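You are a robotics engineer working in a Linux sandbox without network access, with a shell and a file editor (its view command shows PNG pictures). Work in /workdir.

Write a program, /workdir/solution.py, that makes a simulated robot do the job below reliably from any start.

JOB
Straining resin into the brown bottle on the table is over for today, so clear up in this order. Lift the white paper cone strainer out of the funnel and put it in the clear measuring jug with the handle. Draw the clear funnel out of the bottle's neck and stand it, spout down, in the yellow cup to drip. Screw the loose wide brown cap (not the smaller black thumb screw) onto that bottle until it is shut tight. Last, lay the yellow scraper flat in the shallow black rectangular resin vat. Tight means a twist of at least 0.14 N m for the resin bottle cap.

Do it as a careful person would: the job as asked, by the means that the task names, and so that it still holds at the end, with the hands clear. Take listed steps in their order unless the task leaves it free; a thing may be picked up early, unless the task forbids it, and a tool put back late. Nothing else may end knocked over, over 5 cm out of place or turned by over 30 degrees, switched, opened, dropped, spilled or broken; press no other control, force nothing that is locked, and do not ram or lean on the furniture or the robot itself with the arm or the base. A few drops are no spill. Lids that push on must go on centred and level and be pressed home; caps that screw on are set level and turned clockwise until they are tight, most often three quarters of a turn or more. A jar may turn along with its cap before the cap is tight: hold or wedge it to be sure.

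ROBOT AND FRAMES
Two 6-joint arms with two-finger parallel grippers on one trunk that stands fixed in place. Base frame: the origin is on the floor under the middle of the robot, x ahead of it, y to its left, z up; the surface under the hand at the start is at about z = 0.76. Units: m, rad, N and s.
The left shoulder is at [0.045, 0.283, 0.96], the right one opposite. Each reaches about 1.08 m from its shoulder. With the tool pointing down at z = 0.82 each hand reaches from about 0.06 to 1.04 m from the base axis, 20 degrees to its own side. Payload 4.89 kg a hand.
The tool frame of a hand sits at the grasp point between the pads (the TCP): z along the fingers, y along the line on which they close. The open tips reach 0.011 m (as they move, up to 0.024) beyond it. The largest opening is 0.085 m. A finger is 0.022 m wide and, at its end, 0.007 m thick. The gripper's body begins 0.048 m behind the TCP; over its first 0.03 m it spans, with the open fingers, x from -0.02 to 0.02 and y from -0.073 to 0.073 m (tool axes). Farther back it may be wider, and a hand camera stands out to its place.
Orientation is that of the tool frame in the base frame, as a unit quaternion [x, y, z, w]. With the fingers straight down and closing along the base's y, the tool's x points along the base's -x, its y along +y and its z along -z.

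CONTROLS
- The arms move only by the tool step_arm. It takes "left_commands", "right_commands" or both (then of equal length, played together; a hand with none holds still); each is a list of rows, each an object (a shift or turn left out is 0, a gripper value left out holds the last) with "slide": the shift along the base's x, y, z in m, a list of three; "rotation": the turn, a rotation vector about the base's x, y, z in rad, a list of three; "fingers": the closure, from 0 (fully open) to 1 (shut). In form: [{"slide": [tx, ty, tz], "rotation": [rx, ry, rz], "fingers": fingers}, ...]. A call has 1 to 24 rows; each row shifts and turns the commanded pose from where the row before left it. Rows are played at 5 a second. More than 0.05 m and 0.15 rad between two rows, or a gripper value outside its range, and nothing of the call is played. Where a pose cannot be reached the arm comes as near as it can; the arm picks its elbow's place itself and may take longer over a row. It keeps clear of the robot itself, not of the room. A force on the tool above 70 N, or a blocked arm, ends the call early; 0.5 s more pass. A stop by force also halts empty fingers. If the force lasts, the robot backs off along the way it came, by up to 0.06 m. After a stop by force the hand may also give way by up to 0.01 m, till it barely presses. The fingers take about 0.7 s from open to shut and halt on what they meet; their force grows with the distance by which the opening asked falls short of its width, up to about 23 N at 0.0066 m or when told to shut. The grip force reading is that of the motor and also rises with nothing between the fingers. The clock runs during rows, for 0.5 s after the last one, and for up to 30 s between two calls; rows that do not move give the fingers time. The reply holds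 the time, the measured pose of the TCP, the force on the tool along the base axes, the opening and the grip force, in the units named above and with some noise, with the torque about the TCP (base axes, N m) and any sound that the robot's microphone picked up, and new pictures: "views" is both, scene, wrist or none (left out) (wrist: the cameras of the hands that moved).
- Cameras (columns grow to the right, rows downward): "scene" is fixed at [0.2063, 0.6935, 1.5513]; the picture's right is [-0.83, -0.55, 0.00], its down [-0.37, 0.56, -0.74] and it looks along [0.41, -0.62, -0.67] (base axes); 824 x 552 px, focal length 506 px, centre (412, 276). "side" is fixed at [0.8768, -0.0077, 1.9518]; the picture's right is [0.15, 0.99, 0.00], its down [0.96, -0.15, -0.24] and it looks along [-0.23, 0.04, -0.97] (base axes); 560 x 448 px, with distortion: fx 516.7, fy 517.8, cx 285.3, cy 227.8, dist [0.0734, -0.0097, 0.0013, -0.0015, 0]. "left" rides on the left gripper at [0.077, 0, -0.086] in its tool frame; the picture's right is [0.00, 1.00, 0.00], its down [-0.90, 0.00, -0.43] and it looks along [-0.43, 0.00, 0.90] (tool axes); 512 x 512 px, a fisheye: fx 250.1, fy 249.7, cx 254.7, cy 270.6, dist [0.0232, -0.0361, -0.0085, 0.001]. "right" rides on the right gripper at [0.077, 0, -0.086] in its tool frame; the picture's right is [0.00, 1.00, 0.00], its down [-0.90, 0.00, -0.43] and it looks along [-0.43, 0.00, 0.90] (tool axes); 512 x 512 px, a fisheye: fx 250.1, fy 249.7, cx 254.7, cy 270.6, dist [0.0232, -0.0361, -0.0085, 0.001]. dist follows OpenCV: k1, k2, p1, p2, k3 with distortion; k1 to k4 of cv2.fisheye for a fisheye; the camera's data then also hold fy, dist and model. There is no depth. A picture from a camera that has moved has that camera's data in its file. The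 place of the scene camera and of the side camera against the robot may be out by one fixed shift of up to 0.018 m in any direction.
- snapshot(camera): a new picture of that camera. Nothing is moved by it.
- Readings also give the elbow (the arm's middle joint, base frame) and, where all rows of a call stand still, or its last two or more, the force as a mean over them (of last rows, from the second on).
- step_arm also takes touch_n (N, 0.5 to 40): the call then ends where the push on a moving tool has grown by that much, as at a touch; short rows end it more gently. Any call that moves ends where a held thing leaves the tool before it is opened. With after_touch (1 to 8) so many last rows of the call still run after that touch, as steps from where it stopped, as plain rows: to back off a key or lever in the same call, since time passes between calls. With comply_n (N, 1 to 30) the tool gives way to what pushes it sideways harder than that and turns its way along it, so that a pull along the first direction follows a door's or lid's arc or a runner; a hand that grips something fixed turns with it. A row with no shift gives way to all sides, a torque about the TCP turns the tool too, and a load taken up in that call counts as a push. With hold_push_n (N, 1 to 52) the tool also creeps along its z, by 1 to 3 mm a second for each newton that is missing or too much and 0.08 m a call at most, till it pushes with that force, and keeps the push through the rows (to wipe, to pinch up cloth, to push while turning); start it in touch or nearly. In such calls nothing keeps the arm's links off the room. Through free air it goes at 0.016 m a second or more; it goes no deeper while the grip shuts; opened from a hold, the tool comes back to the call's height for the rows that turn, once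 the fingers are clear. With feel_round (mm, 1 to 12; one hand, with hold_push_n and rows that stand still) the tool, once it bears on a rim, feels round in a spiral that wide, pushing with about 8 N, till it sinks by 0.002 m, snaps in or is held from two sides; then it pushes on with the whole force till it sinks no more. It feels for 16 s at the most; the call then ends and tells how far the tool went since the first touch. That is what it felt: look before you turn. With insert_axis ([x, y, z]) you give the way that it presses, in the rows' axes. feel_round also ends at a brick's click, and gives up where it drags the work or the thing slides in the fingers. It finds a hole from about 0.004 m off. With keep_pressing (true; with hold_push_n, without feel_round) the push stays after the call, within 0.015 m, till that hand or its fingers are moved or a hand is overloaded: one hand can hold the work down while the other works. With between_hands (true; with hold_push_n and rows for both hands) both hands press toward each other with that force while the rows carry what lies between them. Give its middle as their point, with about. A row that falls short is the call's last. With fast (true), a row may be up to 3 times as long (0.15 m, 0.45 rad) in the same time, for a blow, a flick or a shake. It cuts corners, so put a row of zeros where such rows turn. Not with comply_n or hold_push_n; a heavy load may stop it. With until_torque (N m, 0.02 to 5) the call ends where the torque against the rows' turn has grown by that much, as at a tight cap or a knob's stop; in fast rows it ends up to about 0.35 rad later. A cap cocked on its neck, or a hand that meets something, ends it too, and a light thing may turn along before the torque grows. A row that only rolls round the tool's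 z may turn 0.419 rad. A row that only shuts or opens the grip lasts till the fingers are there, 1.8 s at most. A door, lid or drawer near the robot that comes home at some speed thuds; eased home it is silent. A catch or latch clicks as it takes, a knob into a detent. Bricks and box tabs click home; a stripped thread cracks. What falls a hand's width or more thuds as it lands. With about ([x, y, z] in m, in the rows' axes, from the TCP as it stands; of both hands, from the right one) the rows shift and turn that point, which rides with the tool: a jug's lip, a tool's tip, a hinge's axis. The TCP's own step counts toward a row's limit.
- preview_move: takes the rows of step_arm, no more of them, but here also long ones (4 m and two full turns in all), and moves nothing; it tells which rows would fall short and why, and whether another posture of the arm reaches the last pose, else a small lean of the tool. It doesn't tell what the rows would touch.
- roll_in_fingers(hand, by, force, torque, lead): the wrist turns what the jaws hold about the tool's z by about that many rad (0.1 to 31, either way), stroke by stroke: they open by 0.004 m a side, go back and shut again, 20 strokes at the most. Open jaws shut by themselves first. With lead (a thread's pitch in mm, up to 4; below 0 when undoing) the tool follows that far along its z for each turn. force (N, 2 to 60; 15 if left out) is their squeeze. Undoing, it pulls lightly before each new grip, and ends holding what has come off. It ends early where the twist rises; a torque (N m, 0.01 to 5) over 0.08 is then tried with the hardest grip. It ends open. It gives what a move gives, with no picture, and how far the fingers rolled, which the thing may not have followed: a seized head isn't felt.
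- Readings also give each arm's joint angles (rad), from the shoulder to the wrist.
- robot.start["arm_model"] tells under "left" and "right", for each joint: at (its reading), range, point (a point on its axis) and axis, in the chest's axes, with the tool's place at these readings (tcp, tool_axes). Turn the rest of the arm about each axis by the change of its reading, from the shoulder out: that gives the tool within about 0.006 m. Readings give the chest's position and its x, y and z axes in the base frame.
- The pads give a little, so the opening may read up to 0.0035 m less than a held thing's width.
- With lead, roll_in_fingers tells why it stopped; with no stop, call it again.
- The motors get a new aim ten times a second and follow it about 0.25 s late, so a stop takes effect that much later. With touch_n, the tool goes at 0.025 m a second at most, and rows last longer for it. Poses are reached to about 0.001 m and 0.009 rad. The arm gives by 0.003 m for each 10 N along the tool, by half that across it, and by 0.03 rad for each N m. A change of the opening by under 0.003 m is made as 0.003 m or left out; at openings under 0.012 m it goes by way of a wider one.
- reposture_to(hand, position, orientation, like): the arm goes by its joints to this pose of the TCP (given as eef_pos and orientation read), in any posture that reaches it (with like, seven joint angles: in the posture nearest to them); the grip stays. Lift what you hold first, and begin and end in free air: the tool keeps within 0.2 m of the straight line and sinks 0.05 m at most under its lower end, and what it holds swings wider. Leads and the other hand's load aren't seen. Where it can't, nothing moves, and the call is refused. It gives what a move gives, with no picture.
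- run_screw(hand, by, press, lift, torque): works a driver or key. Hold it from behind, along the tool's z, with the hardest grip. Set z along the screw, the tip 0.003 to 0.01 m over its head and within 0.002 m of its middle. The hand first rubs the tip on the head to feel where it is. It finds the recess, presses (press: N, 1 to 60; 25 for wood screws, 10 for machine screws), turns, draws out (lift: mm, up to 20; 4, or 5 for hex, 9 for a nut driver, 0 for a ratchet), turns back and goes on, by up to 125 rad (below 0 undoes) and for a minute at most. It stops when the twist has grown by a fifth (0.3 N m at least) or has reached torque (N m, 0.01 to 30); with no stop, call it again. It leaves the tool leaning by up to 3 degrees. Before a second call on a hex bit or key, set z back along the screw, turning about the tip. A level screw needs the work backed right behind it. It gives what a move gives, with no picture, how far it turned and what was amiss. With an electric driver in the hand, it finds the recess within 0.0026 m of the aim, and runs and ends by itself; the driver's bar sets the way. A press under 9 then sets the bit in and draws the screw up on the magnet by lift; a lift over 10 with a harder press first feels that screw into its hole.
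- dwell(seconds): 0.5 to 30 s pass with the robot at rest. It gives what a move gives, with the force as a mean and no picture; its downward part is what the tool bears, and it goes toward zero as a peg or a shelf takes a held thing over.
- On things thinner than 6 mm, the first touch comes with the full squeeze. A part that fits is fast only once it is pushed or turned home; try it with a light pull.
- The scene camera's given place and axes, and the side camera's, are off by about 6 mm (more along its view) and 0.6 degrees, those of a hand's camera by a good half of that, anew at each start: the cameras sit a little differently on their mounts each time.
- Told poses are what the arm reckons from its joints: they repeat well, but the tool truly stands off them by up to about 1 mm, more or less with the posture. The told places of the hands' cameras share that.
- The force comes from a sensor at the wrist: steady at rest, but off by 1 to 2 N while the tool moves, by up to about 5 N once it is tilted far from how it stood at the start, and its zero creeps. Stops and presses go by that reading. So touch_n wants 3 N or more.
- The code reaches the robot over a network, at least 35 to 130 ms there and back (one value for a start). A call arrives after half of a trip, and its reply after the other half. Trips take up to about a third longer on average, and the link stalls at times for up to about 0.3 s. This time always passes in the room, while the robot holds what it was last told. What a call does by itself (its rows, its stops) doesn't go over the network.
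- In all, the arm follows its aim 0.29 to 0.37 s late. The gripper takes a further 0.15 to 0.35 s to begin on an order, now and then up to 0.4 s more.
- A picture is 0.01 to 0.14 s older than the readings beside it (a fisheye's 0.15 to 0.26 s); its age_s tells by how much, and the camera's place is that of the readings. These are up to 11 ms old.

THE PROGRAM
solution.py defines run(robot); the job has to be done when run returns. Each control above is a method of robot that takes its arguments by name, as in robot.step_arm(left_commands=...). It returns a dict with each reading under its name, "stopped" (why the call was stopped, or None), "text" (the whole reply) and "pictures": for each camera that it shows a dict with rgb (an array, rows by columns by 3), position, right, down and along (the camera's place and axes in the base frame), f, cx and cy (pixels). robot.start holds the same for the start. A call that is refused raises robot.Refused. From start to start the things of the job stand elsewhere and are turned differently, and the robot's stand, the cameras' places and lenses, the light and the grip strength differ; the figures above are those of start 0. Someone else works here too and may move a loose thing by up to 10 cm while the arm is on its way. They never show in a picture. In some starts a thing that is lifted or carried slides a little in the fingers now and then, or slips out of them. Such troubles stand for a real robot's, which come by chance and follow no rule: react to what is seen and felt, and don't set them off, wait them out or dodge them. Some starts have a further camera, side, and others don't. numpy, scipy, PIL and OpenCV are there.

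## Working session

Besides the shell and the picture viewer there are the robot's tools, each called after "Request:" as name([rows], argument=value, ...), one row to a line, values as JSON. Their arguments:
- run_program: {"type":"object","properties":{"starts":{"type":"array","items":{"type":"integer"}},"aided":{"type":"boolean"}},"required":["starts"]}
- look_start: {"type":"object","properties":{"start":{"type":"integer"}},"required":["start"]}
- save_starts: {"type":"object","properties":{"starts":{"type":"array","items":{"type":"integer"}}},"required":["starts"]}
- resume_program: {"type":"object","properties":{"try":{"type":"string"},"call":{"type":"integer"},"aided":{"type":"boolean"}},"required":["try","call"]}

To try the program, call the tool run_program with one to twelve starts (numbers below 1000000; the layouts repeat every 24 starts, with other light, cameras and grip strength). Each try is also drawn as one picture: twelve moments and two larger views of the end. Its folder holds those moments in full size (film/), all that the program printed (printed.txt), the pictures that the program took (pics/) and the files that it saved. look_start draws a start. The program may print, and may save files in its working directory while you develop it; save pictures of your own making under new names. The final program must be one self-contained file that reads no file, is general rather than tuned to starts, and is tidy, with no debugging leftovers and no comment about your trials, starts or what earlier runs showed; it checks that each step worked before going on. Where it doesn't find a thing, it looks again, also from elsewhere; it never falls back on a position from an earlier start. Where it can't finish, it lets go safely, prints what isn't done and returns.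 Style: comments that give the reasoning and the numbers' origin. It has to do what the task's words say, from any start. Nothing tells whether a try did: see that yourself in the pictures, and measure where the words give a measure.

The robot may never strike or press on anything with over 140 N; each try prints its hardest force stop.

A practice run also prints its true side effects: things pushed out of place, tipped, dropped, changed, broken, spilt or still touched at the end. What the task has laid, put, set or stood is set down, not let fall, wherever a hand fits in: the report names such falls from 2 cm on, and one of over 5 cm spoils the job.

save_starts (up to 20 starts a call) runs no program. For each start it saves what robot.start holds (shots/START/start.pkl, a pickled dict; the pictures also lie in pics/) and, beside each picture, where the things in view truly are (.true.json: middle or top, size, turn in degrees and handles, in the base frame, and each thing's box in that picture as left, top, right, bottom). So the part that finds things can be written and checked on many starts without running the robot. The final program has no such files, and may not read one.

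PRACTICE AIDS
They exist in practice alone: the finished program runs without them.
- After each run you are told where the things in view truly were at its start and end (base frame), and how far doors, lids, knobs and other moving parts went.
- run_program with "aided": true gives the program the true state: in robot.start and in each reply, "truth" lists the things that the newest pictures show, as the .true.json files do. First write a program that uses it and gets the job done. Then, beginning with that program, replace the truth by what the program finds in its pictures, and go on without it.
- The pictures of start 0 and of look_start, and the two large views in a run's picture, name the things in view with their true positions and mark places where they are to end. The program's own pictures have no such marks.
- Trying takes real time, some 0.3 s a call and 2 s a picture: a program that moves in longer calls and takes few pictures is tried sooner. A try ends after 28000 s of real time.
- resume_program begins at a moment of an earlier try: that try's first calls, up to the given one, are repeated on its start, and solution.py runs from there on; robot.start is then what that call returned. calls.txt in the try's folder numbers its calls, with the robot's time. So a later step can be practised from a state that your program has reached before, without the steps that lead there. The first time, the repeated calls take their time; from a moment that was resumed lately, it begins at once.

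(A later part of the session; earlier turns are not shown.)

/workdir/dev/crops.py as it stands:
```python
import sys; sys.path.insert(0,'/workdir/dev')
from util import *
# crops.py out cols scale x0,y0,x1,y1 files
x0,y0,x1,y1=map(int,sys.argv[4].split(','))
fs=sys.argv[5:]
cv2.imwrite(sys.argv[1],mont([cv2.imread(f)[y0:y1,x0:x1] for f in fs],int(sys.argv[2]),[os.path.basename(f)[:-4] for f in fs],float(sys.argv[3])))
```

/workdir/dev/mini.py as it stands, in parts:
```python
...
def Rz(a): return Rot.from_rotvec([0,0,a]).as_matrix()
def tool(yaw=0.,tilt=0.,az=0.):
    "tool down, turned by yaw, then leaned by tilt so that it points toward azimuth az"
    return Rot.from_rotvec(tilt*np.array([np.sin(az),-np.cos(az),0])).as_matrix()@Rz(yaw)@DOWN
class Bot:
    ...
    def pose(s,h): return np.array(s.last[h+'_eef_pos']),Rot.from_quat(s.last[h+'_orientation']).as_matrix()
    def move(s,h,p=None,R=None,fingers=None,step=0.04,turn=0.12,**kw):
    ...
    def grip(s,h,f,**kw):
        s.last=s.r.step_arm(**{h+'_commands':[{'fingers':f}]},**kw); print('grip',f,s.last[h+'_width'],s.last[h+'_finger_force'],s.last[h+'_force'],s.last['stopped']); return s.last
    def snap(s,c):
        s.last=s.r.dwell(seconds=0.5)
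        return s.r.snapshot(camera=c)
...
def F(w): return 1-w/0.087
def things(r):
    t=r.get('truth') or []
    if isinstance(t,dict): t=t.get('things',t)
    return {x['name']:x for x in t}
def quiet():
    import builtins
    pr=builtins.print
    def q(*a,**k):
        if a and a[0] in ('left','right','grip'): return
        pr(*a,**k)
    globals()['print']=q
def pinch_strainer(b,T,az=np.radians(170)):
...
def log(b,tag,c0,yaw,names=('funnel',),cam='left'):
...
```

Request:
run_program(starts=[0,1,20], aided=true)

```text
start 0: the program ran to its end; ended at 38 s after 22 calls; force stops 0; side effects: strainer is still touched; picture: runs/006_start0/film.png
truly, at the start (base frame, m): paint strainer middle [0.846, 0.03, 0.98], turned -44.0 degrees; measuring jug middle [0.587, 0.436, 0.832], turned 121.0 degrees; funnel middle [0.849, 0.027, 0.934], turned -44.0 degrees; plastic beaker top [0.521, -0.29, 0.764], turned -41.0 degrees; grey resin bottle middle [0.846, 0.03, 0.844], turned -86.0 degrees; plastic scraper middle [0.627, 0.021, 0.765], turned -131.0 degrees; vat top [0.688, -0.312, 0.764], turned 106.0 degrees; plastic cup middle [0.521, -0.29, 0.81], turned -41.0 degrees; resin vat middle [0.688, -0.312, 0.773], turned 106.0 degrees; spray trigger middle [0.871, -0.466, 0.924], turned to -0.0 degrees (shut 0.0, open 26.0)
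truly, at the end (base frame, m): paint strainer middle [0.844, 0.029, 1.006], turned -45.0 degrees; measuring jug middle [0.587, 0.436, 0.832], turned 121.0 degrees; funnel middle [0.849, 0.026, 0.934], turned -50.0 degrees; plastic beaker top [0.521, -0.29, 0.764], turned -41.0 degrees; grey resin bottle middle [0.846, 0.03, 0.844], turned -86.0 degrees; plastic scraper middle [0.627, 0.021, 0.765], turned -131.0 degrees; vat top [0.688, -0.312, 0.764], turned 106.0 degrees; resin bottle cap middle [0.879, -0.089, 0.771], turned -90.0 degrees; plate thumb screw middle [0.941, -0.011, 0.768], turned -90.0 degrees; build plate middle [0.919, 0.226, 0.804], turned -75.0 degrees; right vat clamp middle [1.104, 0.114, 0.917], turned to 0.0 degrees (shut 0.0, open 90.0); printer power switch middle [1.025, 0.121, 0.783], slid to -0.0 (shut 0.0, open 0.009); crumpled paper towel middle [0.892, 0.259, 0.765], its own corners [[0.886, 0.328, 0.764], [0.833, 0.251, 0.76], [0.913, 0.115, 0.766], [0.936, 0.267, 0.76]], 82% lying open; printer print button middle [1.012, 0.165, 0.782], slid to -0.0 (shut 0.0, open 0.002); plastic cup middle [0.521, -0.29, 0.81], turned -41.0 degrees; printer clean button middle [1.007, 0.19, 0.782], slid to -0.0 (shut 0.0, open 0.002)
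truly, parts that move: spray trigger turns from 0 (shut) to 26 (open) degrees: -0 at the start, -0 to -0 on the way, -0 at the end; lamp swing arm turns from 0 (shut) to 80 (open) degrees: 0 at the start, 0 to 0 on the way, 0 at the end; right vat clamp turns from 0 (shut) to 90 (open) degrees: 0 at the start, 0 to 0 on the way, 0 at the end; printer power switch slides from 0 (shut) to 9 (open) mm: -0 at the start, -0 to -0 on the way, -0 at the end; printer up button slides from 0 (shut) to 2 (open) mm: -0 at the start, -0 to -0 on the way, -0 at the end; printer print button slides from 0 (shut) to 2 (open) mm: -0 at the start, -0 to -0 on the way, -0 at the end; printer clean button slides from 0 (shut) to 2 (open) mm: -0 at the start, -0 to -0 on the way, -0 at the end; printer home button slides from 0 (shut) to 2 (open) mm: -0 at the start, -0 to -0 on the way, -0 at the end
theta 214
before t 6.3 [([0, 0, 0], 0, 0)] 0.0293
shut t 7.8 [([0, 0, 0], 2, -1)] 0.002
up15 t 9.2 [([-1, -2, 13], 2, -1)] 0.002
wait t 13.8 [([3, -2, 7], 8, 0)] 0.002
wait t 18.5 [([3, -2, 7], 8, -1)] 0.002
wait t 23.1 [([3, -1, 7], 8, -2)] 0.002
up28 t 24.5 [([1, -1, 0], 5, -6)] 0.002
wait t 29.1 [([1, -1, 0], 5, -6)] 0.002
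wait t 33.8 [([1, -1, 0], 5, -6)] 0.002
wait t 38.4 [([1, -1, 0], 5, -6)] 0.002

start 1: the program ran to its end; ended at 38 s after 22 calls; force stops 0; side effects: strainer is still touched; picture: runs/006_start1/film.png
truly, at the start (base frame, m): paint strainer middle [0.739, 0.117, 0.98], turned -51.0 degrees; measuring jug middle [0.509, 0.161, 0.832], turned -89.0 degrees; funnel middle [0.742, 0.114, 0.934], turned -51.0 degrees; plastic beaker top [0.5, -0.067, 0.764], turned -57.0 degrees; grey resin bottle middle [0.739, 0.117, 0.844], turned -92.0 degrees; plastic scraper middle [0.795, -0.07, 0.765], turned -63.0 degrees; vat top [0.72, -0.272, 0.764], turned 47.0 degrees; plastic cup middle [0.5, -0.067, 0.81], turned -57.0 degrees
truly, at the end (base frame, m): paint strainer middle [0.738, 0.118, 1.007], turned -49.0 degrees; measuring jug middle [0.509, 0.161, 0.832], turned -89.0 degrees; funnel middle [0.742, 0.114, 0.934], turned -44.0 degrees; plastic beaker top [0.5, -0.067, 0.764], turned -57.0 degrees; grey resin bottle middle [0.739, 0.117, 0.844], turned -92.0 degrees; plastic scraper middle [0.795, -0.07, 0.765], turned -63.0 degrees; vat top [0.72, -0.272, 0.764], turned 47.0 degrees; plastic cup middle [0.5, -0.067, 0.81], turned -57.0 degrees; build plate middle [0.919, 0.226, 0.804], turned -75.0 degrees; crumpled paper towel middle [0.892, 0.259, 0.765], its own corners [[0.886, 0.328, 0.764], [0.833, 0.251, 0.76], [0.913, 0.115, 0.766], [0.936, 0.267, 0.76]], 82% lying open; resin bottle cap middle [0.879, -0.089, 0.771], turned -90.0 degrees; printed plaque middle [0.853, 0.441, 0.844], turned -121.0 degrees; left table drawer middle [0.65, 0.266, 0.658], slid to 0.0 (shut 0.0, open 0.33); plate thumb screw middle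 [0.941, -0.011, 0.768], turned -90.0 degrees; easel back leg middle [0.886, 0.421, 0.819], turned to -0.0 degrees (shut 0.0, open 34.0); small easel middle [0.852, 0.442, 0.821], turned -121.0 degrees
truly, parts that move: left table drawer slides from 0 (shut) to 330 (open) mm: 0 at the start, 0 to 0 on the way, 0 at the end; easel back leg turns from 0 (shut) to 34 (open) degrees: -0 at the start, -0 to -0 on the way, -0 at the end
theta 221
before t 6.3 [([0, 0, 0], 0, 0)] 0.03
shut t 7.6 [([0, 0, 0], 2, 2)] 0.002
up15 t 9.0 [([2, 0, 13], 3, 2)] 0.002
wait t 13.6 [([4, -1, 9], 8, 4)] 0.002
wait t 18.2 [([4, -1, 8], 8, 4)] 0.002
wait t 22.9 [([4, -1, 8], 7, 4)] 0.002
up28 t 24.2 [([0, 0, 0], 7, 7)] 0.002
wait t 28.9 [([0, 0, 0], 7, 7)] 0.002
wait t 33.5 [([0, 0, 0], 7, 7)] 0.002
wait t 38.1 [([0, 0, 0], 7, 7)] 0.002

start 20: the program ran to its end; ended at 40 s after 22 calls; force stops 0; side effects: strainer is still touched; picture: runs/006_start20/film.png
truly, at the start (base frame, m): paint strainer middle [0.701, 0.097, 0.98], turned 49.0 degrees; measuring jug middle [0.669, 0.422, 0.832], turned 9.0 degrees; funnel middle [0.704, 0.1, 0.934], turned 49.0 degrees; plastic beaker top [0.585, 0.065, 0.764], turned 53.0 degrees; grey resin bottle middle [0.701, 0.097, 0.844], turned 7.0 degrees; plastic scraper middle [0.795, -0.017, 0.765], turned 79.0 degrees; vat top [0.72, -0.331, 0.764], turned -179.0 degrees; printed plaque middle [0.853, 0.391, 0.844], turned -121.0 degrees; small easel middle [0.852, 0.392, 0.821], turned -121.0 degrees
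truly, at the end (base frame, m): paint strainer middle [0.701, 0.098, 1.008], turned 50.0 degrees; measuring jug middle [0.669, 0.422, 0.832], turned 9.0 degrees; funnel middle [0.704, 0.1, 0.934], turned 47.0 degrees; plastic beaker top [0.585, 0.065, 0.764], turned 53.0 degrees; grey resin bottle middle [0.701, 0.097, 0.844], turned 7.0 degrees; plastic scraper middle [0.795, -0.017, 0.765], turned 79.0 degrees; vat top [0.72, -0.331, 0.764], turned -179.0 degrees; plastic cup middle [0.585, 0.065, 0.81], turned 53.0 degrees; build plate middle [0.919, 0.176, 0.804], turned -75.0 degrees; crumpled paper towel middle [0.892, 0.209, 0.765], its own corners [[0.886, 0.278, 0.764], [0.833, 0.201, 0.76], [0.913, 0.065, 0.766], [0.936, 0.217, 0.76]], 82% lying open; left table drawer middle [0.65, 0.216, 0.658], slid to 0.0 (shut 0.0, open 0.33); printed plaque middle [0.853, 0.391, 0.844], turned -121.0 degrees; small easel middle [0.852, 0.392, 0.821], turned -121.0 degrees; easel back leg middle [0.886, 0.371, 0.819], turned to -0.0 degrees (shut 0.0, open 34.0)
truly, parts that move: left table drawer slides from 0 (shut) to 330 (open) mm: 0 at the start, 0 to 0 on the way, 0 at the end; easel back leg turns from 0 (shut) to 34 (open) degrees: -0 at the start, -0 to -0 on the way, -0 at the end
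theta 121
before t 6.9 [([0, 0, 0], 0, 0)] 0.0289
shut t 8.6 [([0, 0, 0], 2, 1)] 0.0032
up15 t 10.2 [([2, 1, 14], 3, 1)] 0.0032
wait t 14.9 [([5, 0, 10], 7, 0)] 0.0032
wait t 19.6 [([5, 0, 9], 7, 0)] 0.0032
wait t 24.3 [([5, 0, 9], 7, 0)] 0.0032
up28 t 25.8 [([0, 0, 0], 4, -2)] 0.0032
wait t 30.5 [([0, 0, 0], 4, -2)] 0.0032
wait t 35.2 [([0, 0, 0], 4, -2)] 0.0032
wait t 39.9 [([0, 0, 0], 4, -2)] 0.0032
```

```bash
cd /workdir; cat > /tmp/body.py <<'EOF'
def show(b,tag,names,cam):
    T=things(b.r.snapshot(camera=cam))
    print(tag,[(n[:6],T[n]['centre'],T[n]['tilt'],T[n]['yaw'],T[n]['size']) for n in names if n in T],b.last[cam+'_width'] if cam!='scene' else '')
    return T
def run(robot):
    quiet()
    b=Bot(robot); T=things(robot.start)
    c0=np.array(T['funnel']['centre'])
    p,R,apex,yaw=pinch_strainer(b,T)
    b.grip('left',1)
    b.move('left',p+[0,0,0.015],R,step=0.005); b.last=robot.dwell(seconds=4)
    b.move('left',p+[0,0,0.028],R,step=0.005); b.last=robot.dwell(seconds=1); log(b,'up',c0,yaw)
    b.move('left',p+[0,0,0.09],R,step=0.02); log(b,'up',c0,yaw)
    off=p-apex; jug=np.array([0.595,0.424,0.92])
    b.move('left',jug+off+[0,0,0.08],R); b.move('left',jug+off-[0,0,0.085],R,step=0.02)
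    b.grip('left',F(0.02)); b.move('left',b.pose('left')[0]-0.07*R[:,2],R,step=0.02)
    b.move('left',[0.55,0.42,1.1],tool(0),fingers=0)
    c=np.array([0.846,0.03,0.955])
    for az,tilt,d in ((0.5,0.45,0.08),(0.3,1.0,0.09),(1.0,0.8,0.09)):
        R=tool(az,tilt,az); p=c-(d+0.1)*(R@np.array([-0.43,0,0.9]))-R@np.array([0.077,0,-0.086])
        b.move('right',p-0.04*R[:,2],R); b.move('right',p,R); b.snap('right'); b.move('right',p-0.06*R[:,2],R)
    # funnel
    top=np.array([0.846,0.03,0.977]); az=np.radians(205); al=np.radians(29.5); u=np.array([np.cos(az),np.sin(az),0]); up=np.array([0,0,1.])
    z=-(np.sin(al)*u+np.cos(al)*up); y=np.cos(al)*u-np.sin(al)*up; R=np.stack([np.cross(y,z),y,z],1)
    if R[1,0]<0: R=R@Rz(np.pi)
    p=top+0.042*u+(0.018-0.024)*z
    b.move('right',p-0.06*z,R,fingers=F(0.025)); b.snap('right')
    b.move('right',p,R,step=0.015); show(b,'at',['funnel'],'right')
    b.grip('right',1); show(b,'shut',['funnel'],'right')
    b.move('right',p+[0,0,0.06],R,step=0.015); show(b,'up',['funnel','grey resin bottle'],'right')
    off=p-top; cup=np.array([0.521,-0.29,0.86])
    b.move('right',cup+off+[0,0,0.15],R); show(b,'over',['funnel'],'right')
    b.move('right',cup+off+[0,0,0.035],R,step=0.02); show(b,'in',['funnel'],'right')
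    b.move('right',cup+off+[0,0,0.012],R,step=0.004,touch_n=3); print('z above',b.pose('right')[0]-cup-off); show(b,'touch',['funnel','plastic cup'],'right')
    b.move('right',b.pose('right')[0]+[0,0,0.004],R)
    b.grip('right',F(0.016)); show(b,'open',['funnel','plastic cup'],'right')
    b.move('right',b.pose('right')[0]-0.06*z,R,step=0.015); show(b,'away',['funnel','plastic cup'],'right')
    # cap
    b.move('right',[0.6,-0.2,1.0],tool(0),fingers=0)
    b.move('right',[0.72,-0.12,0.86],tool(0)); b.snap('right')
    cap=np.array([0.879,-0.089,0.771])
    b.move('right',[0.879,-0.089,0.84],tool(-0.2),fingers=F(0.066)); show(b,'cap',['resin bottle cap'],'right')
    b.move('right',[0.879,-0.089,0.789],tool(-0.2),step=0.015); b.snap('right')
    b.grip('right',1); show(b,'cap held',['resin bottle cap'],'right')
    b.move('right',[0.879,-0.089,0.83],tool(-0.2),step=0.015); show(b,'cap up',['resin bottle cap'],'right'); print(b.last['right_joint angles'])
EOF
cat dev/mini.py /tmp/body.py > solution.py
```

```text
(no output)
```

Request:
run_program(starts=[0], aided=true)

```text
start 0: the program ran to its end; ended at 83 s after 64 calls; force stops 0; side effects: resin bottle/cap is still touched; picture: runs/007_start0/film.png
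truly, at the start (base frame, m): paint strainer middle [0.846, 0.03, 0.98], turned -44.0 degrees; measuring jug middle [0.587, 0.436, 0.832], turned 121.0 degrees; funnel middle [0.849, 0.027, 0.934], turned -44.0 degrees; plastic beaker top [0.521, -0.29, 0.764], turned -41.0 degrees; grey resin bottle middle [0.846, 0.03, 0.844], turned -86.0 degrees; plastic scraper middle [0.627, 0.021, 0.765], turned -131.0 degrees; vat top [0.688, -0.312, 0.764], turned 106.0 degrees; plastic cup middle [0.521, -0.29, 0.81], turned -41.0 degrees; resin vat middle [0.688, -0.312, 0.773], turned 106.0 degrees; spray trigger middle [0.871, -0.466, 0.924], turned to -0.0 degrees (shut 0.0, open 26.0)
truly, at the end (base frame, m): paint strainer middle [0.592, 0.422, 0.889], turned -46.0 degrees; measuring jug middle [0.587, 0.436, 0.832], turned 121.0 degrees; funnel middle [0.522, -0.294, 0.835], turned -46.0 degrees; plastic beaker top [0.521, -0.29, 0.764], turned -42.0 degrees; grey resin bottle middle [0.846, 0.03, 0.844], turned -86.0 degrees; plastic scraper middle [0.627, 0.021, 0.765], turned -131.0 degrees; vat top [0.688, -0.312, 0.764], turned 106.0 degrees; resin bottle cap middle [0.879, -0.089, 0.811], turned -90.0 degrees; plate thumb screw middle [0.941, -0.011, 0.768], turned -90.0 degrees; printer power switch middle [1.025, 0.121, 0.783], slid to -0.0 (shut 0.0, open 0.009); printer hood middle [1.137, -0.055, 0.891], turned -67.0 degrees; printer print button middle [1.012, 0.165, 0.782], slid to -0.0 (shut 0.0, open 0.002); resin vat middle [0.688, -0.312, 0.773], turned 106.0 degrees; printer clean button middle [1.007, 0.19, 0.782], slid to -0.0 (shut 0.0, open 0.002); right vat clamp middle [1.104, 0.114, 0.917], turned to 0.0 degrees (shut 0.0, open 90.0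); build plate middle [0.919, 0.226, 0.804], turned -75.0 degrees
truly, parts that move: spray trigger turns from 0 (shut) to 26 (open) degrees: -0 at the start, -0 to -0 on the way, -0 at the end; lamp swing arm turns from 0 (shut) to 80 (open) degrees: 0 at the start, 0 to 0 on the way, 0 at the end; right vat clamp turns from 0 (shut) to 90 (open) degrees: 0 at the start, 0 to 0 on the way, 0 at the end; printer power switch slides from 0 (shut) to 9 (open) mm: -0 at the start, -0 to -0 on the way, -0 at the end; printer up button slides from 0 (shut) to 2 (open) mm: -0 at the start, -0 to -0 on the way, -0 at the end; printer print button slides from 0 (shut) to 2 (open) mm: -0 at the start, -0 to -0 on the way, -0 at the end; printer clean button slides from 0 (shut) to 2 (open) mm: -0 at the start, -0 to -0 on the way, -0 at the end; printer carriage slides from -88 (shut) to 55 (open) mm: -0 at the start, -0 to -0 on the way, -0 at the end
theta 214
up t 16.7 [([0, 0, 0], 1, -2)] 0.002
up t 18.2 [([0, 0, 0], 1, -2)] 0.002
at [('funnel', [0.849, 0.027, 0.934], 1, -46.0, [0.097, 0.088, 0.086])] 0.0246
shut [('funnel', [0.849, 0.026, 0.934], 1, -45.0, [0.097, 0.088, 0.086])] 0.0035
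up [('funnel', [0.848, 0.027, 0.991], 2, -45.0, [0.097, 0.088, 0.086]), ('grey r', [0.846, 0.03, 0.844], 0, -86.0, [0.075, 0.075, 0.168])] 0.0035
over [('funnel', [0.523, -0.294, 0.963], 2, -45.0, [0.097, 0.088, 0.086])] 0.0035
in [('funnel', [0.524, -0.294, 0.85], 2, -45.0, [0.097, 0.088, 0.086])] 0.0035
stopped stopped in row 6 (right hand): the force on the tool changed by as much as was asked; the commanded pose now lies on the row's line, as far along as the tool got
z above [ 0.00064265 -0.00020139  0.01977787]
touch [('funnel', [0.524, -0.294, 0.835], 1, -45.0, [0.097, 0.088, 0.086]), ('plasti', [0.521, -0.29, 0.81], 0, -41.0, [0.074, 0.072, 0.1])] 0.0035
open [('funnel', [0.522, -0.294, 0.835], 3, -46.0, [0.097, 0.088, 0.086]), ('plasti', [0.521, -0.29, 0.81], 0, -42.0, [0.074, 0.072, 0.1])] 0.016
away [('funnel', [0.522, -0.294, 0.835], 3, -46.0, [0.097, 0.088, 0.086]), ('plasti', [0.521, -0.29, 0.81], 0, -42.0, [0.074, 0.072, 0.1])] 0.016
cap [('resin ', [0.879, -0.089, 0.771], 0, -90.0, [0.043, 0.043, 0.022])] 0.0644
cap held [('resin ', [0.879, -0.089, 0.771], 0, -90.0, [0.043, 0.043, 0.022])] 0.0425
cap up [('resin ', [0.879, -0.089, 0.811], 1, -90.0, [0.043, 0.043, 0.022])] 0.0425
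[0.232, 1.147, 0.0, 0.586, 1.73, 1.573, 0.429]
```

```bash
cd /workdir; cat > /tmp/body.py <<'EOF'
def show(b,tag,names,cam):
    T=things(b.r.snapshot(camera=cam))
    print(tag,[(n[:6],T[n]['centre'],T[n]['tilt'],T[n]['yaw']) for n in names if n in T],b.last[cam+'_width'] if cam!='scene' else '')
    return T
def rest(b,h,s=0.6):
    b.last=b.r.dwell(seconds=s); return np.array(b.last[h+'_mean force'])
N=['grey resin bottle','resin bottle cap']
def run(robot):
    quiet()
    b=Bot(robot)
    b.move('right',[0.70,-0.2,0.88],tool(0)); b.move('right',[0.62,-0.2,1.0],tool(0))
    R=tool(-0.45,0.5,-0.45); p=np.array([0.846,0.03,0.928])-0.004*R[:,2]*[1,1,0]
    b.move('left',p+[-0.05,0.03,0.08],R,fingers=F(0.06)); b.snap('left')
    b.move('left',p,R,step=0.015); f0=rest(b,'left')
    b.grip('left',1); show(b,'neck',N,'left'); print(rest(b,'left')-f0)
    b.move('left',p+[0,0,0.006],R,step=0.003); show(b,'up',N,'left'); print('weight',rest(b,'left')-f0)
    d=np.array([-0.11,-0.06,0])
    b.move('left',p+d+[0,0,0.006],R,step=0.015); show(b,'moved',N,'left')
    b.move('left',p+d,R,step=0.003); print(rest(b,'left')-f0)
    b.grip('left',F(0.06)); T=show(b,'down',N,'left')
    b.move('left',p+d+[-0.05,0.03,0.08],R); b.move('left',[0.66,0.16,0.98],tool(-1.1,0.9,-1.1),fingers=0)
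    c=np.array(T[N[0]]['centre']); 
    b.move('right',[c[0],c[1],1.0],tool(1.2)); b.move('right',None,tool(2.4)); b.snap('right')
    b.move('right',[c[0],c[1],0.965]); b.snap('right'); show(b,'over',N,'left'); f0=rest(b,'right'); print(b.last['right_joint angles'],b.last['right_moment'])
    b.move('right',[c[0],c[1],0.925],step=0.004,touch_n=4); print(b.last['right_eef_pos'],rest(b,'right')-f0); show(b,'on',N,'left')
    b.last=robot.step_arm(right_commands=[{}]*5,hold_push_n=20); print(b.last['right_eef_pos'],np.array(b.last['right_force'])-f0,b.last['right_moment']); show(b,'pressed',N,'left')
    for k in range(14):
        b.last=robot.step_arm(right_commands=[{'rotation':[0,0,-0.1]}]*4,hold_push_n=20,until_torque=0.15)
        print(k,b.last['right_joint angles'][-1],b.last['right_eef_pos'],(np.array(b.last['right_force'])-f0).round(1),b.last['right_moment'],b.last['stopped'],end=' ')
        show(b,'',N,'left')
        if b.last['stopped']: break
    print(b.last['text'])
EOF
cat dev/mini.py /tmp/body.py > solution.py
```

```text
(no output)
```

Request:
resume_program(try="007_start0", call=64, aided=true)

```text
start 0: the program crashed; ended at 97 s after 10 calls; force stops 0; side effects: resin bottle is still touched; resin bottle/cap is still touched; picture: runs/008_start0/film.png
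truly, at the start (base frame, m): paint strainer middle [0.846, 0.03, 0.98], turned -44.0 degrees; measuring jug middle [0.587, 0.436, 0.832], turned 121.0 degrees; funnel middle [0.849, 0.027, 0.934], turned -44.0 degrees; plastic beaker top [0.521, -0.29, 0.764], turned -41.0 degrees; grey resin bottle middle [0.846, 0.03, 0.844], turned -86.0 degrees; plastic scraper middle [0.627, 0.021, 0.765], turned -131.0 degrees; vat top [0.688, -0.312, 0.764], turned 106.0 degrees; plastic cup middle [0.521, -0.29, 0.81], turned -41.0 degrees; resin vat middle [0.688, -0.312, 0.773], turned 106.0 degrees; spray trigger middle [0.871, -0.466, 0.924], turned to -0.0 degrees (shut 0.0, open 26.0)
truly, at the end (base frame, m): paint strainer middle [0.592, 0.422, 0.889], turned -46.0 degrees; measuring jug middle [0.587, 0.436, 0.832], turned 121.0 degrees; funnel middle [0.522, -0.294, 0.835], turned -46.0 degrees; grey resin bottle middle [0.846, 0.03, 0.844], turned -86.0 degrees; plastic scraper middle [0.627, 0.021, 0.765], turned -131.0 degrees; vat top [0.688, -0.312, 0.764], turned 106.0 degrees; resin bottle cap middle [0.62, -0.2, 0.981], turned -78.0 degrees; plate thumb screw middle [0.941, -0.011, 0.768], turned -90.0 degrees; plastic cup middle [0.521, -0.29, 0.81], turned -42.0 degrees; printer power switch middle [1.025, 0.121, 0.783], slid to -0.0 (shut 0.0, open 0.009); build plate middle [0.919, 0.226, 0.804], turned -75.0 degrees; printer print button middle [1.012, 0.165, 0.782], slid to -0.0 (shut 0.0, open 0.002); resin vat middle [0.688, -0.312, 0.773], turned 106.0 degrees; printer clean button middle [1.007, 0.19, 0.782], slid to -0.0 (shut 0.0, open 0.002); right vat clamp middle [1.104, 0.114, 0.917], turned to 0.0 degrees (shut 0.0, open 90.0);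 printer home button middle [1.002, 0.216, 0.782], slid to -0.0 (shut 0.0, open 0.002)
truly, parts that move: spray trigger turns from 0 (shut) to 26 (open) degrees: -0 at the start, -0 to -0 on the way, -0 at the end; lamp swing arm turns from 0 (shut) to 80 (open) degrees: 0 at the start, 0 to 0 on the way, 0 at the end; right vat clamp turns from 0 (shut) to 90 (open) degrees: 0 at the start, 0 to 0 on the way, 0 at the end; printer power switch slides from 0 (shut) to 9 (open) mm: -0 at the start, -0 to -0 on the way, -0 at the end; printer up button slides from 0 (shut) to 2 (open) mm: -0 at the start, -0 to -0 on the way, -0 at the end; printer carriage slides from -88 (shut) to 55 (open) mm: -0 at the start, -0 to -0 on the way, -0 at the end; left table drawer slides from 0 (shut) to 330 (open) mm: 0 at the start, 0 to 0 on the way, 0 at the end; easel back leg turns from 0 (shut) to 34 (open) degrees: -0 at the start, -0 to -0 on the way, -0 at the end
neck [('grey r', [0.846, 0.03, 0.844], 0, -86.0), ('resin ', [0.62, -0.2, 0.981], 0, -78.0)] 0.0382
Traceback (most recent call last):
  File "solution.py", line 76, in run
    b.grip('left',1); show(b,'neck',N,'left'); print(rest(b,'left')-f0)
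                                               ~~~~~^^^^^^^^^^^^^^^^^^^
  File "solution.py", line 42, in q
    if a and a[0] in ('left','right','grip'): return
             ^^^^^^^^^^^^^^^^^^^^^^^^^^^^^^^
ValueError: The truth value of an array with more than one element is ambiguous. Use a.any() or a.all()
```

```bash
cd /workdir; sed -i "s/if a and a\[0\] in ('left','right','grip'): return/if a and isinstance(a[0],str) and a[0] in ('left','right','grip'): return/" dev/mini.py; cat dev/mini.py /tmp/body.py > solution.py
```

```text
(no output)
```

Request:
resume_program(try="007_start0", call=64, aided=true)

```text
start 0: the program ran to its end; ended at 146 s after 63 calls; force stops 0; side effects: resin bottle/cap is still touched; picture: runs/009_start0/film.png
truly, at the start (base frame, m): paint strainer middle [0.846, 0.03, 0.98], turned -44.0 degrees; measuring jug middle [0.587, 0.436, 0.832], turned 121.0 degrees; funnel middle [0.849, 0.027, 0.934], turned -44.0 degrees; plastic beaker top [0.521, -0.29, 0.764], turned -41.0 degrees; grey resin bottle middle [0.846, 0.03, 0.844], turned -86.0 degrees; plastic scraper middle [0.627, 0.021, 0.765], turned -131.0 degrees; vat top [0.688, -0.312, 0.764], turned 106.0 degrees; plastic cup middle [0.521, -0.29, 0.81], turned -41.0 degrees; resin vat middle [0.688, -0.312, 0.773], turned 106.0 degrees; spray trigger middle [0.871, -0.466, 0.924], turned to -0.0 degrees (shut 0.0, open 26.0)
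truly, at the end (base frame, m): paint strainer middle [0.592, 0.422, 0.889], turned -46.0 degrees; measuring jug middle [0.587, 0.436, 0.832], turned 121.0 degrees; funnel middle [0.522, -0.294, 0.835], turned -46.0 degrees; plastic beaker top [0.521, -0.29, 0.764], turned -42.0 degrees; grey resin bottle middle [0.736, -0.031, 0.844], turned -86.0 degrees; plastic scraper middle [0.627, 0.021, 0.765], turned -131.0 degrees; vat top [0.688, -0.312, 0.764], turned 106.0 degrees; resin bottle cap middle [0.736, -0.031, 0.922], turned 127.0 degrees; plate thumb screw middle [0.941, -0.011, 0.768], turned -90.0 degrees; build plate middle [0.919, 0.226, 0.804], turned -75.0 degrees; resin vat middle [0.688, -0.312, 0.773], turned 106.0 degrees; crumpled paper towel middle [0.892, 0.259, 0.765], its own corners [[0.886, 0.328, 0.764], [0.833, 0.251, 0.76], [0.913, 0.115, 0.766], [0.936, 0.267, 0.76]], 82% lying open; left table drawer middle [0.65, 0.266, 0.658], slid to 0.0 (shut 0.0, open 0.33); plastic cup middle [0.521, -0.29, 0.81], turned -42.0 degrees; printer power switch middle [1.025, 0.121, 0.783], slid to -0.0 (shut 0.0, open 0.009); printed plaque middle [0.853, 0.441, 0.844], turned -121.0 degrees
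truly, parts that move: spray trigger turns from 0 (shut) to 26 (open) degrees: -0 at the start, -0 to -0 on the way, -0 at the end; printer power switch slides from 0 (shut) to 9 (open) mm: -0 at the start, -0 to -0 on the way, -0 at the end; printer print button slides from 0 (shut) to 2 (open) mm: -0 at the start, -0 to -0 on the way, -0 at the end; right vat clamp turns from 0 (shut) to 90 (open) degrees: 0 at the start, 0 to 0 on the way, 0 at the end; printer clean button slides from 0 (shut) to 2 (open) mm: -0 at the start, -0 to -0 on the way, -0 at the end; printer home button slides from 0 (shut) to 2 (open) mm: -0 at the start, -0 to -0 on the way, -0 at the end; left table drawer slides from 0 (shut) to 330 (open) mm: 0 at the start, 0 to 0 on the way, 0 at the end; easel back leg turns from 0 (shut) to 34 (open) degrees: -0 at the start, -0 to -0 on the way, -0 at the end
, 0.9418] [-1.   2.  19.8] [0.06, 0.17, 0.04] None  [('grey r', [0.736, -0.03, 0.844], 0, -86.0), ('resin ', [0.736, -0.031, 0.924], 0, -78.0)] 0.085
6 0.749 [0.7352, -0.0308, 0.9414] [-1.6  2.5 23. ] [-0.03, 0.11, 0.04] None  [('grey r', [0.736, -0.031, 0.844], 0, -86.0), ('resin ', [0.736, -0.031, 0.924], 0, -101.0)] 0.085
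7 1.145 [0.7354, -0.0305, 0.9407] [-0.7  2.7 19.6] [-0.01, 0.07, 0.0] None  [('grey r', [0.736, -0.031, 0.844], 0, -86.0), ('resin ', [0.736, -0.031, 0.923], 0, -123.0)] 0.085
8 1.55 [0.7356, -0.0305, 0.9403] [-1.   1.6 20.2] [0.07, 0.1, 0.04] None  [('grey r', [0.736, -0.031, 0.844], 0, -86.0), ('resin ', [0.736, -0.031, 0.923], 0, -147.0)] 0.085
9 1.943 [0.736, -0.0304, 0.9402] [-0.1  2.8 20.4] [-0.01, 0.16, 0.03] None  [('grey r', [0.736, -0.031, 0.844], 0, -86.0), ('resin ', [0.736, -0.031, 0.923], 0, -169.0)] 0.085
10 2.347 [0.7362, -0.0304, 0.9398] [ 0.4  1.  20. ] [-0.03, 0.05, 0.04] None  [('grey r', [0.736, -0.031, 0.844], 0, -86.0), ('resin ', [0.736, -0.031, 0.923], 0, 168.0)] 0.085
11 2.745 [0.7361, -0.0308, 0.9393] [ 2.4  1.7 19.5] [-0.12, -0.01, 0.03] None  [('grey r', [0.736, -0.031, 0.844], 0, -86.0), ('resin ', [0.736, -0.031, 0.923], 0, 145.0)] 0.085
12 3.063 [0.7362, -0.0313, 0.9391] [ 1.3  3.6 19.5] [-0.2, -0.03, 0.03] None  [('grey r', [0.736, -0.031, 0.844], 0, -86.0), ('resin ', [0.736, -0.031, 0.922], 0, 127.0)] 0.085
13 3.061 [0.7362, -0.0313, 0.9391] [ 1.3  3.6 19.6] [-0.16, -0.03, 0.02] None  [('grey r', [0.736, -0.031, 0.844], 0, -86.0), ('resin ', [0.736, -0.031, 0.922], 0, 127.0)] 0.085
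time: 146.3
left_eef_pos: [0.6596, 0.1598, 0.9814]
left_orientation: [0.471, 0.768, -0.225, 0.372]
left_force: [0.2, 3.0, 3.4]
left_moment: [0.06, 0.19, -0.18]
left_width: 0.085
left_finger_force: 0.0
left_joint angles: [-0.082, 0.321, 0.0, 2.026, 2.798, 0.764, -0.986]
left_elbow: [0.1938, 0.424, 1.363]
right_eef_pos: [0.7362, -0.0313, 0.9391]
right_orientation: [0.977, 0.211, 0.003, -0.004]
right_force: [1.3, 3.8, 18.9]
right_moment: [-0.16, -0.03, 0.02]
right_width: 0.0425
right_finger_force: 22.9
right_joint angles: [0.346, 0.738, 0.0, 1.075, 1.82, 1.564, 3.061]
right_elbow: [0.3271, -0.3159, 1.274]
right hand out of reach, approached as far as the arm can: row 1 (row 1: joint 6 at its end (1 is at the shoulder); short by 0.0 m and 0.105 rad)
right joints allow a turn about the tool's z of: [0.0, -6.109]
chest position: [-0.0004, 0.0001, 0.96]
chest axes: [[1.0, 0.0, 0.0004], [0.0, 1.0, -0.0001], [-0.0004, 0.0001, 1.0]]
```

```bash
cd /workdir; head -22 runs/009_start0/printed.txt | sed "s/('grey r', //; s/('resin ', //" | cut -c1-200
cat > /tmp/body.py <<'EOF'
def show(b,tag,names,cam):
    T=things(b.r.snapshot(camera=cam))
    print(tag,[(T[n]['centre'],T[n]['tilt'],T[n]['yaw']) for n in names if n in T])
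    return T
N=['grey resin bottle','resin bottle cap']
def run(robot):
    quiet()
    b=Bot(robot)
    b.grip('right',F(0.06)); show(b,'open',N,'left')
    b.last=robot.step_arm(right_commands=[{'rotation':[0,0,0.4]}]*12); show(b,'back',N,'left')
    b.grip('right',1)
    b.last=robot.step_arm(right_commands=[{}]*5,hold_push_n=20); print(b.last['right_eef_pos'],b.last['right_moment'])
    for k in range(30):
        b.last=robot.step_arm(right_commands=[{'rotation':[0,0,-0.05]}]*3,hold_push_n=20,until_torque=0.2)
        print(k,b.last['right_joint angles'][-1],b.last['right_eef_pos'][2],b.last['right_moment'][2],b.last['stopped'],end=' ')
        show(b,'',N,'left')
        if b.last['stopped'] or b.last['right_moment'][2]>0.3: break
    print(b.last['text'][-500:])
EOF
cat dev/mini.py /tmp/body.py > solution.py; tail -2 runs/009_start0/calls.txt
```

```text
neck [[0.846, 0.03, 0.844], 0, -86.0), [0.621, -0.2, 0.981], 0, -78.0)] 0.0382
[-0.44 -0.73 -0.6 ]
up [[0.845, 0.03, 0.848], 1, -85.0), [0.621, -0.2, 0.981], 0, -78.0)] 0.0382
weight [-0.06 -0.2  -4.55]
moved [[0.735, -0.031, 0.851], 1, -86.0), [0.621, -0.2, 0.981], 0, -78.0)] 0.0382
[ 0.8  -0.42 -0.25]
down [[0.735, -0.032, 0.844], 0, -85.0), [0.621, -0.2, 0.981], 0, -78.0)] 0.0593
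over [[0.735, -0.032, 0.844], 0, -85.0), [0.734, -0.031, 0.947], 1, 59.0)] 0.085
[0.347, 0.721, 0.0, 1.037, 1.763, 1.564, -2.053] [0.0, -0.01, 0.0]
stopped stopped in row 8 (right hand): the force on the tool changed by as much as was asked; the commanded pose now lies on the row's line, as far along as the tool got
[0.7349, -0.0314, 0.944] [0.84 0.04 0.4 ]
on [[0.735, -0.03, 0.844], 0, -86.0), [0.735, -0.031, 0.926], 0, 59.0)] 0.085
[0.7359, -0.0308, 0.9438] [ 0.69  0.73 20.37] [-0.16, 0.23, -0.03]
pressed [[0.735, -0.03, 0.844], 0, -86.0), [0.735, -0.03, 0.926], 0, 59.0)] 0.085
0 -1.649 [0.7357, -0.0308, 0.9435] [ 0.1  0.6 20.2] [-0.09, 0.08, 0.03] None  [[0.736, -0.03, 0.844], 0, -86.0), [0.735, -0.03, 0.925], 0, 37.0)] 0.085
1 -1.255 [0.7354, -0.031, 0.9431] [ 0.5  0.3 19.9] [0.01, 0.16, 0.03] None  [[0.736, -0.03, 0.844], 0, -86.0), [0.735, -0.03, 0.925], 0, 14.0)] 0.085
2 -0.848 [0.7353, -0.0311, 0.9427] [-1.5  2.3 19.2] [0.0, 0.08, 0.04] None  [[0.736, -0.03, 0.844], 0, -86.0), [0.736, -0.03, 0.925], 0, -9.0)] 0.085
3 -0.456 [0.7352, -0.0312, 0.9423] [-1.3  2.6 20. ] [-0.05, 0.16, 0.03] None  [[0.736, -0.03, 0.844], 0, -86.0), [0.736, -0.03, 0.925], 0, -32.0)] 0.085
4 -0.051 [0.7352, -0.0311, 0.9419] [-1.5  2.2 19.4] [0.03, 0.13, 0.04] None  [[0.736, -0.03, 0.844], 0, -86.0), [0.736, -0.031, 0.924], 0, -55.0)] 0.085
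5 0.347 [0.7351, -0.0309, 0.9418] [-1.   2.  19.8] [0.06, 0.17, 0.04] None  [[0.736, -0.03, 0.844], 0, -86.0), [0.736, -0.031, 0.924], 0, -78.0)] 0.085
6 0.749 [0.7352, -0.0308, 0.9414] [-1.6  2.5 23. ] [-0.03, 0.11, 0.04] None  [[0.736, -0.031, 0.844], 0, -86.0), [0.736, -0.031, 0.924], 0, -101.0)] 0.085
7 1.145 [0.7354, -0.0305, 0.9407] [-0.7  2.7 19.6] [-0.01, 0.07, 0.0] None  [[0.736, -0.031, 0.844], 0, -86.0), [0.736, -0.031, 0.923], 0, -123.0)] 0.085
126 146.3 s step_arm
127 146.4 s snapshot
```

Request:
resume_program(try="009_start0", call=127, aided=true)

```text
start 0: the program ran to its end; ended at 196 s after 66 calls; force stops 0; side effects: resin bottle/cap is still touched; picture: runs/010_start0/film.png
truly, at the start (base frame, m): paint strainer middle [0.846, 0.03, 0.98], turned -44.0 degrees; measuring jug middle [0.587, 0.436, 0.832], turned 121.0 degrees; funnel middle [0.849, 0.027, 0.934], turned -44.0 degrees; plastic beaker top [0.521, -0.29, 0.764], turned -41.0 degrees; grey resin bottle middle [0.846, 0.03, 0.844], turned -86.0 degrees; plastic scraper middle [0.627, 0.021, 0.765], turned -131.0 degrees; vat top [0.688, -0.312, 0.764], turned 106.0 degrees; plastic cup middle [0.521, -0.29, 0.81], turned -41.0 degrees; resin vat middle [0.688, -0.312, 0.773], turned 106.0 degrees; spray trigger middle [0.871, -0.466, 0.924], turned to -0.0 degrees (shut 0.0, open 26.0)
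truly, at the end (base frame, m): paint strainer middle [0.592, 0.422, 0.889], turned -46.0 degrees; measuring jug middle [0.587, 0.436, 0.832], turned 121.0 degrees; funnel middle [0.522, -0.294, 0.835], turned -46.0 degrees; plastic beaker top [0.521, -0.29, 0.764], turned -42.0 degrees; grey resin bottle middle [0.736, -0.033, 0.844], turned 170.0 degrees; plastic scraper middle [0.627, 0.021, 0.765], turned -131.0 degrees; vat top [0.688, -0.312, 0.764], turned 106.0 degrees; resin bottle cap middle [0.736, -0.033, 0.921], turned -131.0 degrees; plate thumb screw middle [0.941, -0.011, 0.768], turned -90.0 degrees; resin vat middle [0.688, -0.312, 0.773], turned 106.0 degrees; build plate middle [0.919, 0.226, 0.804], turned -75.0 degrees; crumpled paper towel middle [0.892, 0.259, 0.765], its own corners [[0.886, 0.328, 0.764], [0.833, 0.251, 0.76], [0.913, 0.115, 0.766], [0.936, 0.267, 0.76]], 82% lying open; left table drawer middle [0.65, 0.266, 0.658], slid to 0.0 (shut 0.0, open 0.33); printer power switch middle [1.025, 0.121, 0.783], slid to -0.0 (shut 0.0, open 0.009); plastic cup middle [0.521, -0.29, 0.81], turned -42.0 degrees; printed plaque middle [0.853, 0.441, 0.844], turned -121.0 degrees
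truly, parts that move: spray trigger turns from 0 (shut) to 26 (open) degrees: -0 at the start, -0 to -0 on the way, -0 at the end; printer power switch slides from 0 (shut) to 9 (open) mm: -0 at the start, -0 to -0 on the way, -0 at the end; printer print button slides from 0 (shut) to 2 (open) mm: -0 at the start, -0 to -0 on the way, -0 at the end; right vat clamp turns from 0 (shut) to 90 (open) degrees: 0 at the start, 0 to 0 on the way, 0 at the end; left table drawer slides from 0 (shut) to 330 (open) mm: 0 at the start, 0 to 0 on the way, 0 at the end; easel back leg turns from 0 (shut) to 34 (open) degrees: -0 at the start, -0 to -0 on the way, -0 at the end
0.08 0.9258 0.04 None  [([0.736, -0.031, 0.844], 0, -86.0), ([0.736, -0.031, 0.921], 0, 31.0)]
11 0.068 0.9257 0.02 None  [([0.736, -0.031, 0.844], 0, -86.0), ([0.736, -0.031, 0.921], 0, 23.0)]
12 0.223 0.9256 0.04 None  [([0.736, -0.031, 0.844], 0, -87.0), ([0.736, -0.031, 0.921], 0, 14.0)]
13 0.37 0.9256 0.03 None  [([0.736, -0.031, 0.844], 0, -87.0), ([0.736, -0.031, 0.921], 0, 5.0)]
14 0.517 0.9254 0.03 None  [([0.736, -0.031, 0.844], 0, -87.0), ([0.736, -0.031, 0.921], 0, -3.0)]
15 0.663 0.9254 0.09 None  [([0.736, -0.031, 0.844], 0, -87.0), ([0.737, -0.031, 0.921], 0, -12.0)]
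16 0.812 0.9251 0.15 None  [([0.738, -0.032, 0.844], 0, -91.0), ([0.738, -0.032, 0.921], 0, -20.0)]
17 0.956 0.9251 0.19 None  [([0.738, -0.033, 0.844], 0, -93.0), ([0.738, -0.033, 0.921], 0, -28.0)]
18 1.107 0.925 0.18 None  [([0.738, -0.033, 0.844], 0, -98.0), ([0.738, -0.033, 0.921], 0, -37.0)]
19 1.264 0.925 0.19 None  [([0.738, -0.033, 0.844], 0, -107.0), ([0.738, -0.033, 0.921], 0, -46.0)]
20 1.407 0.925 0.24 None  [([0.737, -0.033, 0.844], 0, -115.0), ([0.737, -0.033, 0.921], 0, -54.0)]
21 1.557 0.9249 0.22 None  [([0.737, -0.034, 0.844], 0, -122.0), ([0.737, -0.034, 0.921], 0, -63.0)]
22 1.709 0.9249 0.22 None  [([0.737, -0.034, 0.844], 0, -131.0), ([0.737, -0.034, 0.921], 0, -71.0)]
23 1.859 0.9248 0.19 None  [([0.737, -0.034, 0.844], 0, -140.0), ([0.737, -0.034, 0.921], 0, -80.0)]
24 2.009 0.9245 0.16 None  [([0.737, -0.034, 0.844], 0, -148.0), ([0.737, -0.034, 0.921], 0, -89.0)]
25 2.159 0.9244 0.19 None  [([0.737, -0.033, 0.844], 0, -157.0), ([0.736, -0.033, 0.921], 0, -97.0)]
26 2.306 0.9243 0.23 None  [([0.736, -0.033, 0.844], 0, -165.0), ([0.736, -0.033, 0.921], 0, -105.0)]
27 2.457 0.9243 0.21 None  [([0.736, -0.034, 0.844], 0, -173.0), ([0.736, -0.033, 0.921], 0, -114.0)]
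28 2.602 0.9242 0.24 None  [([0.736, -0.033, 0.844], 0, 178.0), ([0.736, -0.033, 0.921], 0, -122.0)]
29 2.754 0.9241 0.22 None  [([0.736, -0.033, 0.844], 0, 170.0), ([0.736, -0.033, 0.921], 0, -131.0)]
, 0.4242, 1.363]
right_eef_pos: [0.7367, -0.0325, 0.9241]
right_orientation: [0.934, 0.358, 0.003, -0.002]
right_force: [0.7, 0.3, 20.1]
right_moment: [-0.13, 0.02, 0.22]
right_width: 0.0429
right_finger_force: 22.7
right_joint angles: [0.346, 0.75, 0.0, 1.093, 1.848, 1.566, 2.754]
right_elbow: [0.33, -0.315, 1.2709]
right joints allow a turn about the tool's z of: [0.175, -5.76]
chest position: [-0.0004, 0.0001, 0.96]
chest axes: [[1.0, 0.0, 0.0005], [0.0, 1.0, -0.0001], [-0.0005, 0.0001, 1.0]]
```

```bash
cd /workdir; head -8 runs/010_start0/printed.txt; ls runs/009_start0/pics | tr '\n' ' ' | sed 's/[0-9]*_[a-z]*.json //g'; python3 dev/crops.py out/m1.png 5 1.1 96,80,416,440 $(ls runs/007_start0/pics/*.png | grep -v 000_ | tail -18 | sed -n '1p;3p;4p;7p;9p;10p;13p;15p;17p;18p') $(ls runs/009_start0/pics/*.png | grep -v 000_ | grep right | tail -2) $(ls runs/009_start0/pics/*left.png | tail -17 | sed -n '1p;2p;17p')
```

```text
open [([0.736, -0.031, 0.844], 0, -86.0), ([0.736, -0.031, 0.922], 0, 127.0)]
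back [([0.736, -0.031, 0.844], 0, -86.0), ([0.736, -0.031, 0.922], 0, 127.0)]
[0.736, -0.0325, 0.9277] [-0.09, 0.27, 0.0]
0 -1.585 0.9276 0.03 None  [([0.735, -0.031, 0.844], 0, -86.0), ([0.735, -0.031, 0.922], 0, 118.0)]
1 -1.433 0.9275 0.04 None  [([0.735, -0.031, 0.844], 0, -86.0), ([0.736, -0.031, 0.922], 0, 110.0)]
2 -1.279 0.9273 0.03 None  [([0.735, -0.031, 0.844], 0, -86.0), ([0.735, -0.031, 0.922], 0, 101.0)]
3 -1.129 0.9272 0.03 None  [([0.735, -0.031, 0.844], 0, -86.0), ([0.736, -0.031, 0.922], 0, 92.0)]
4 -0.983 0.9268 0.02 None  [([0.736, -0.031, 0.844], 0, -86.0), ([0.736, -0.031, 0.922], 0, 84.0)]
079_right.png 085_left.png 090_left.png 093_left.png 097_left.png 101_left.png 109_right.png 112_right.png 113_left.png 118_left.png 120_left.png 122_left.png 124_left.png 126_left.png 129_left.png 131_left.png 133_left.png 135_left.png 138_left.png 140_left.png 142_left.png 144_left.png 146_left.png 149_left.png 151_left.png 
```

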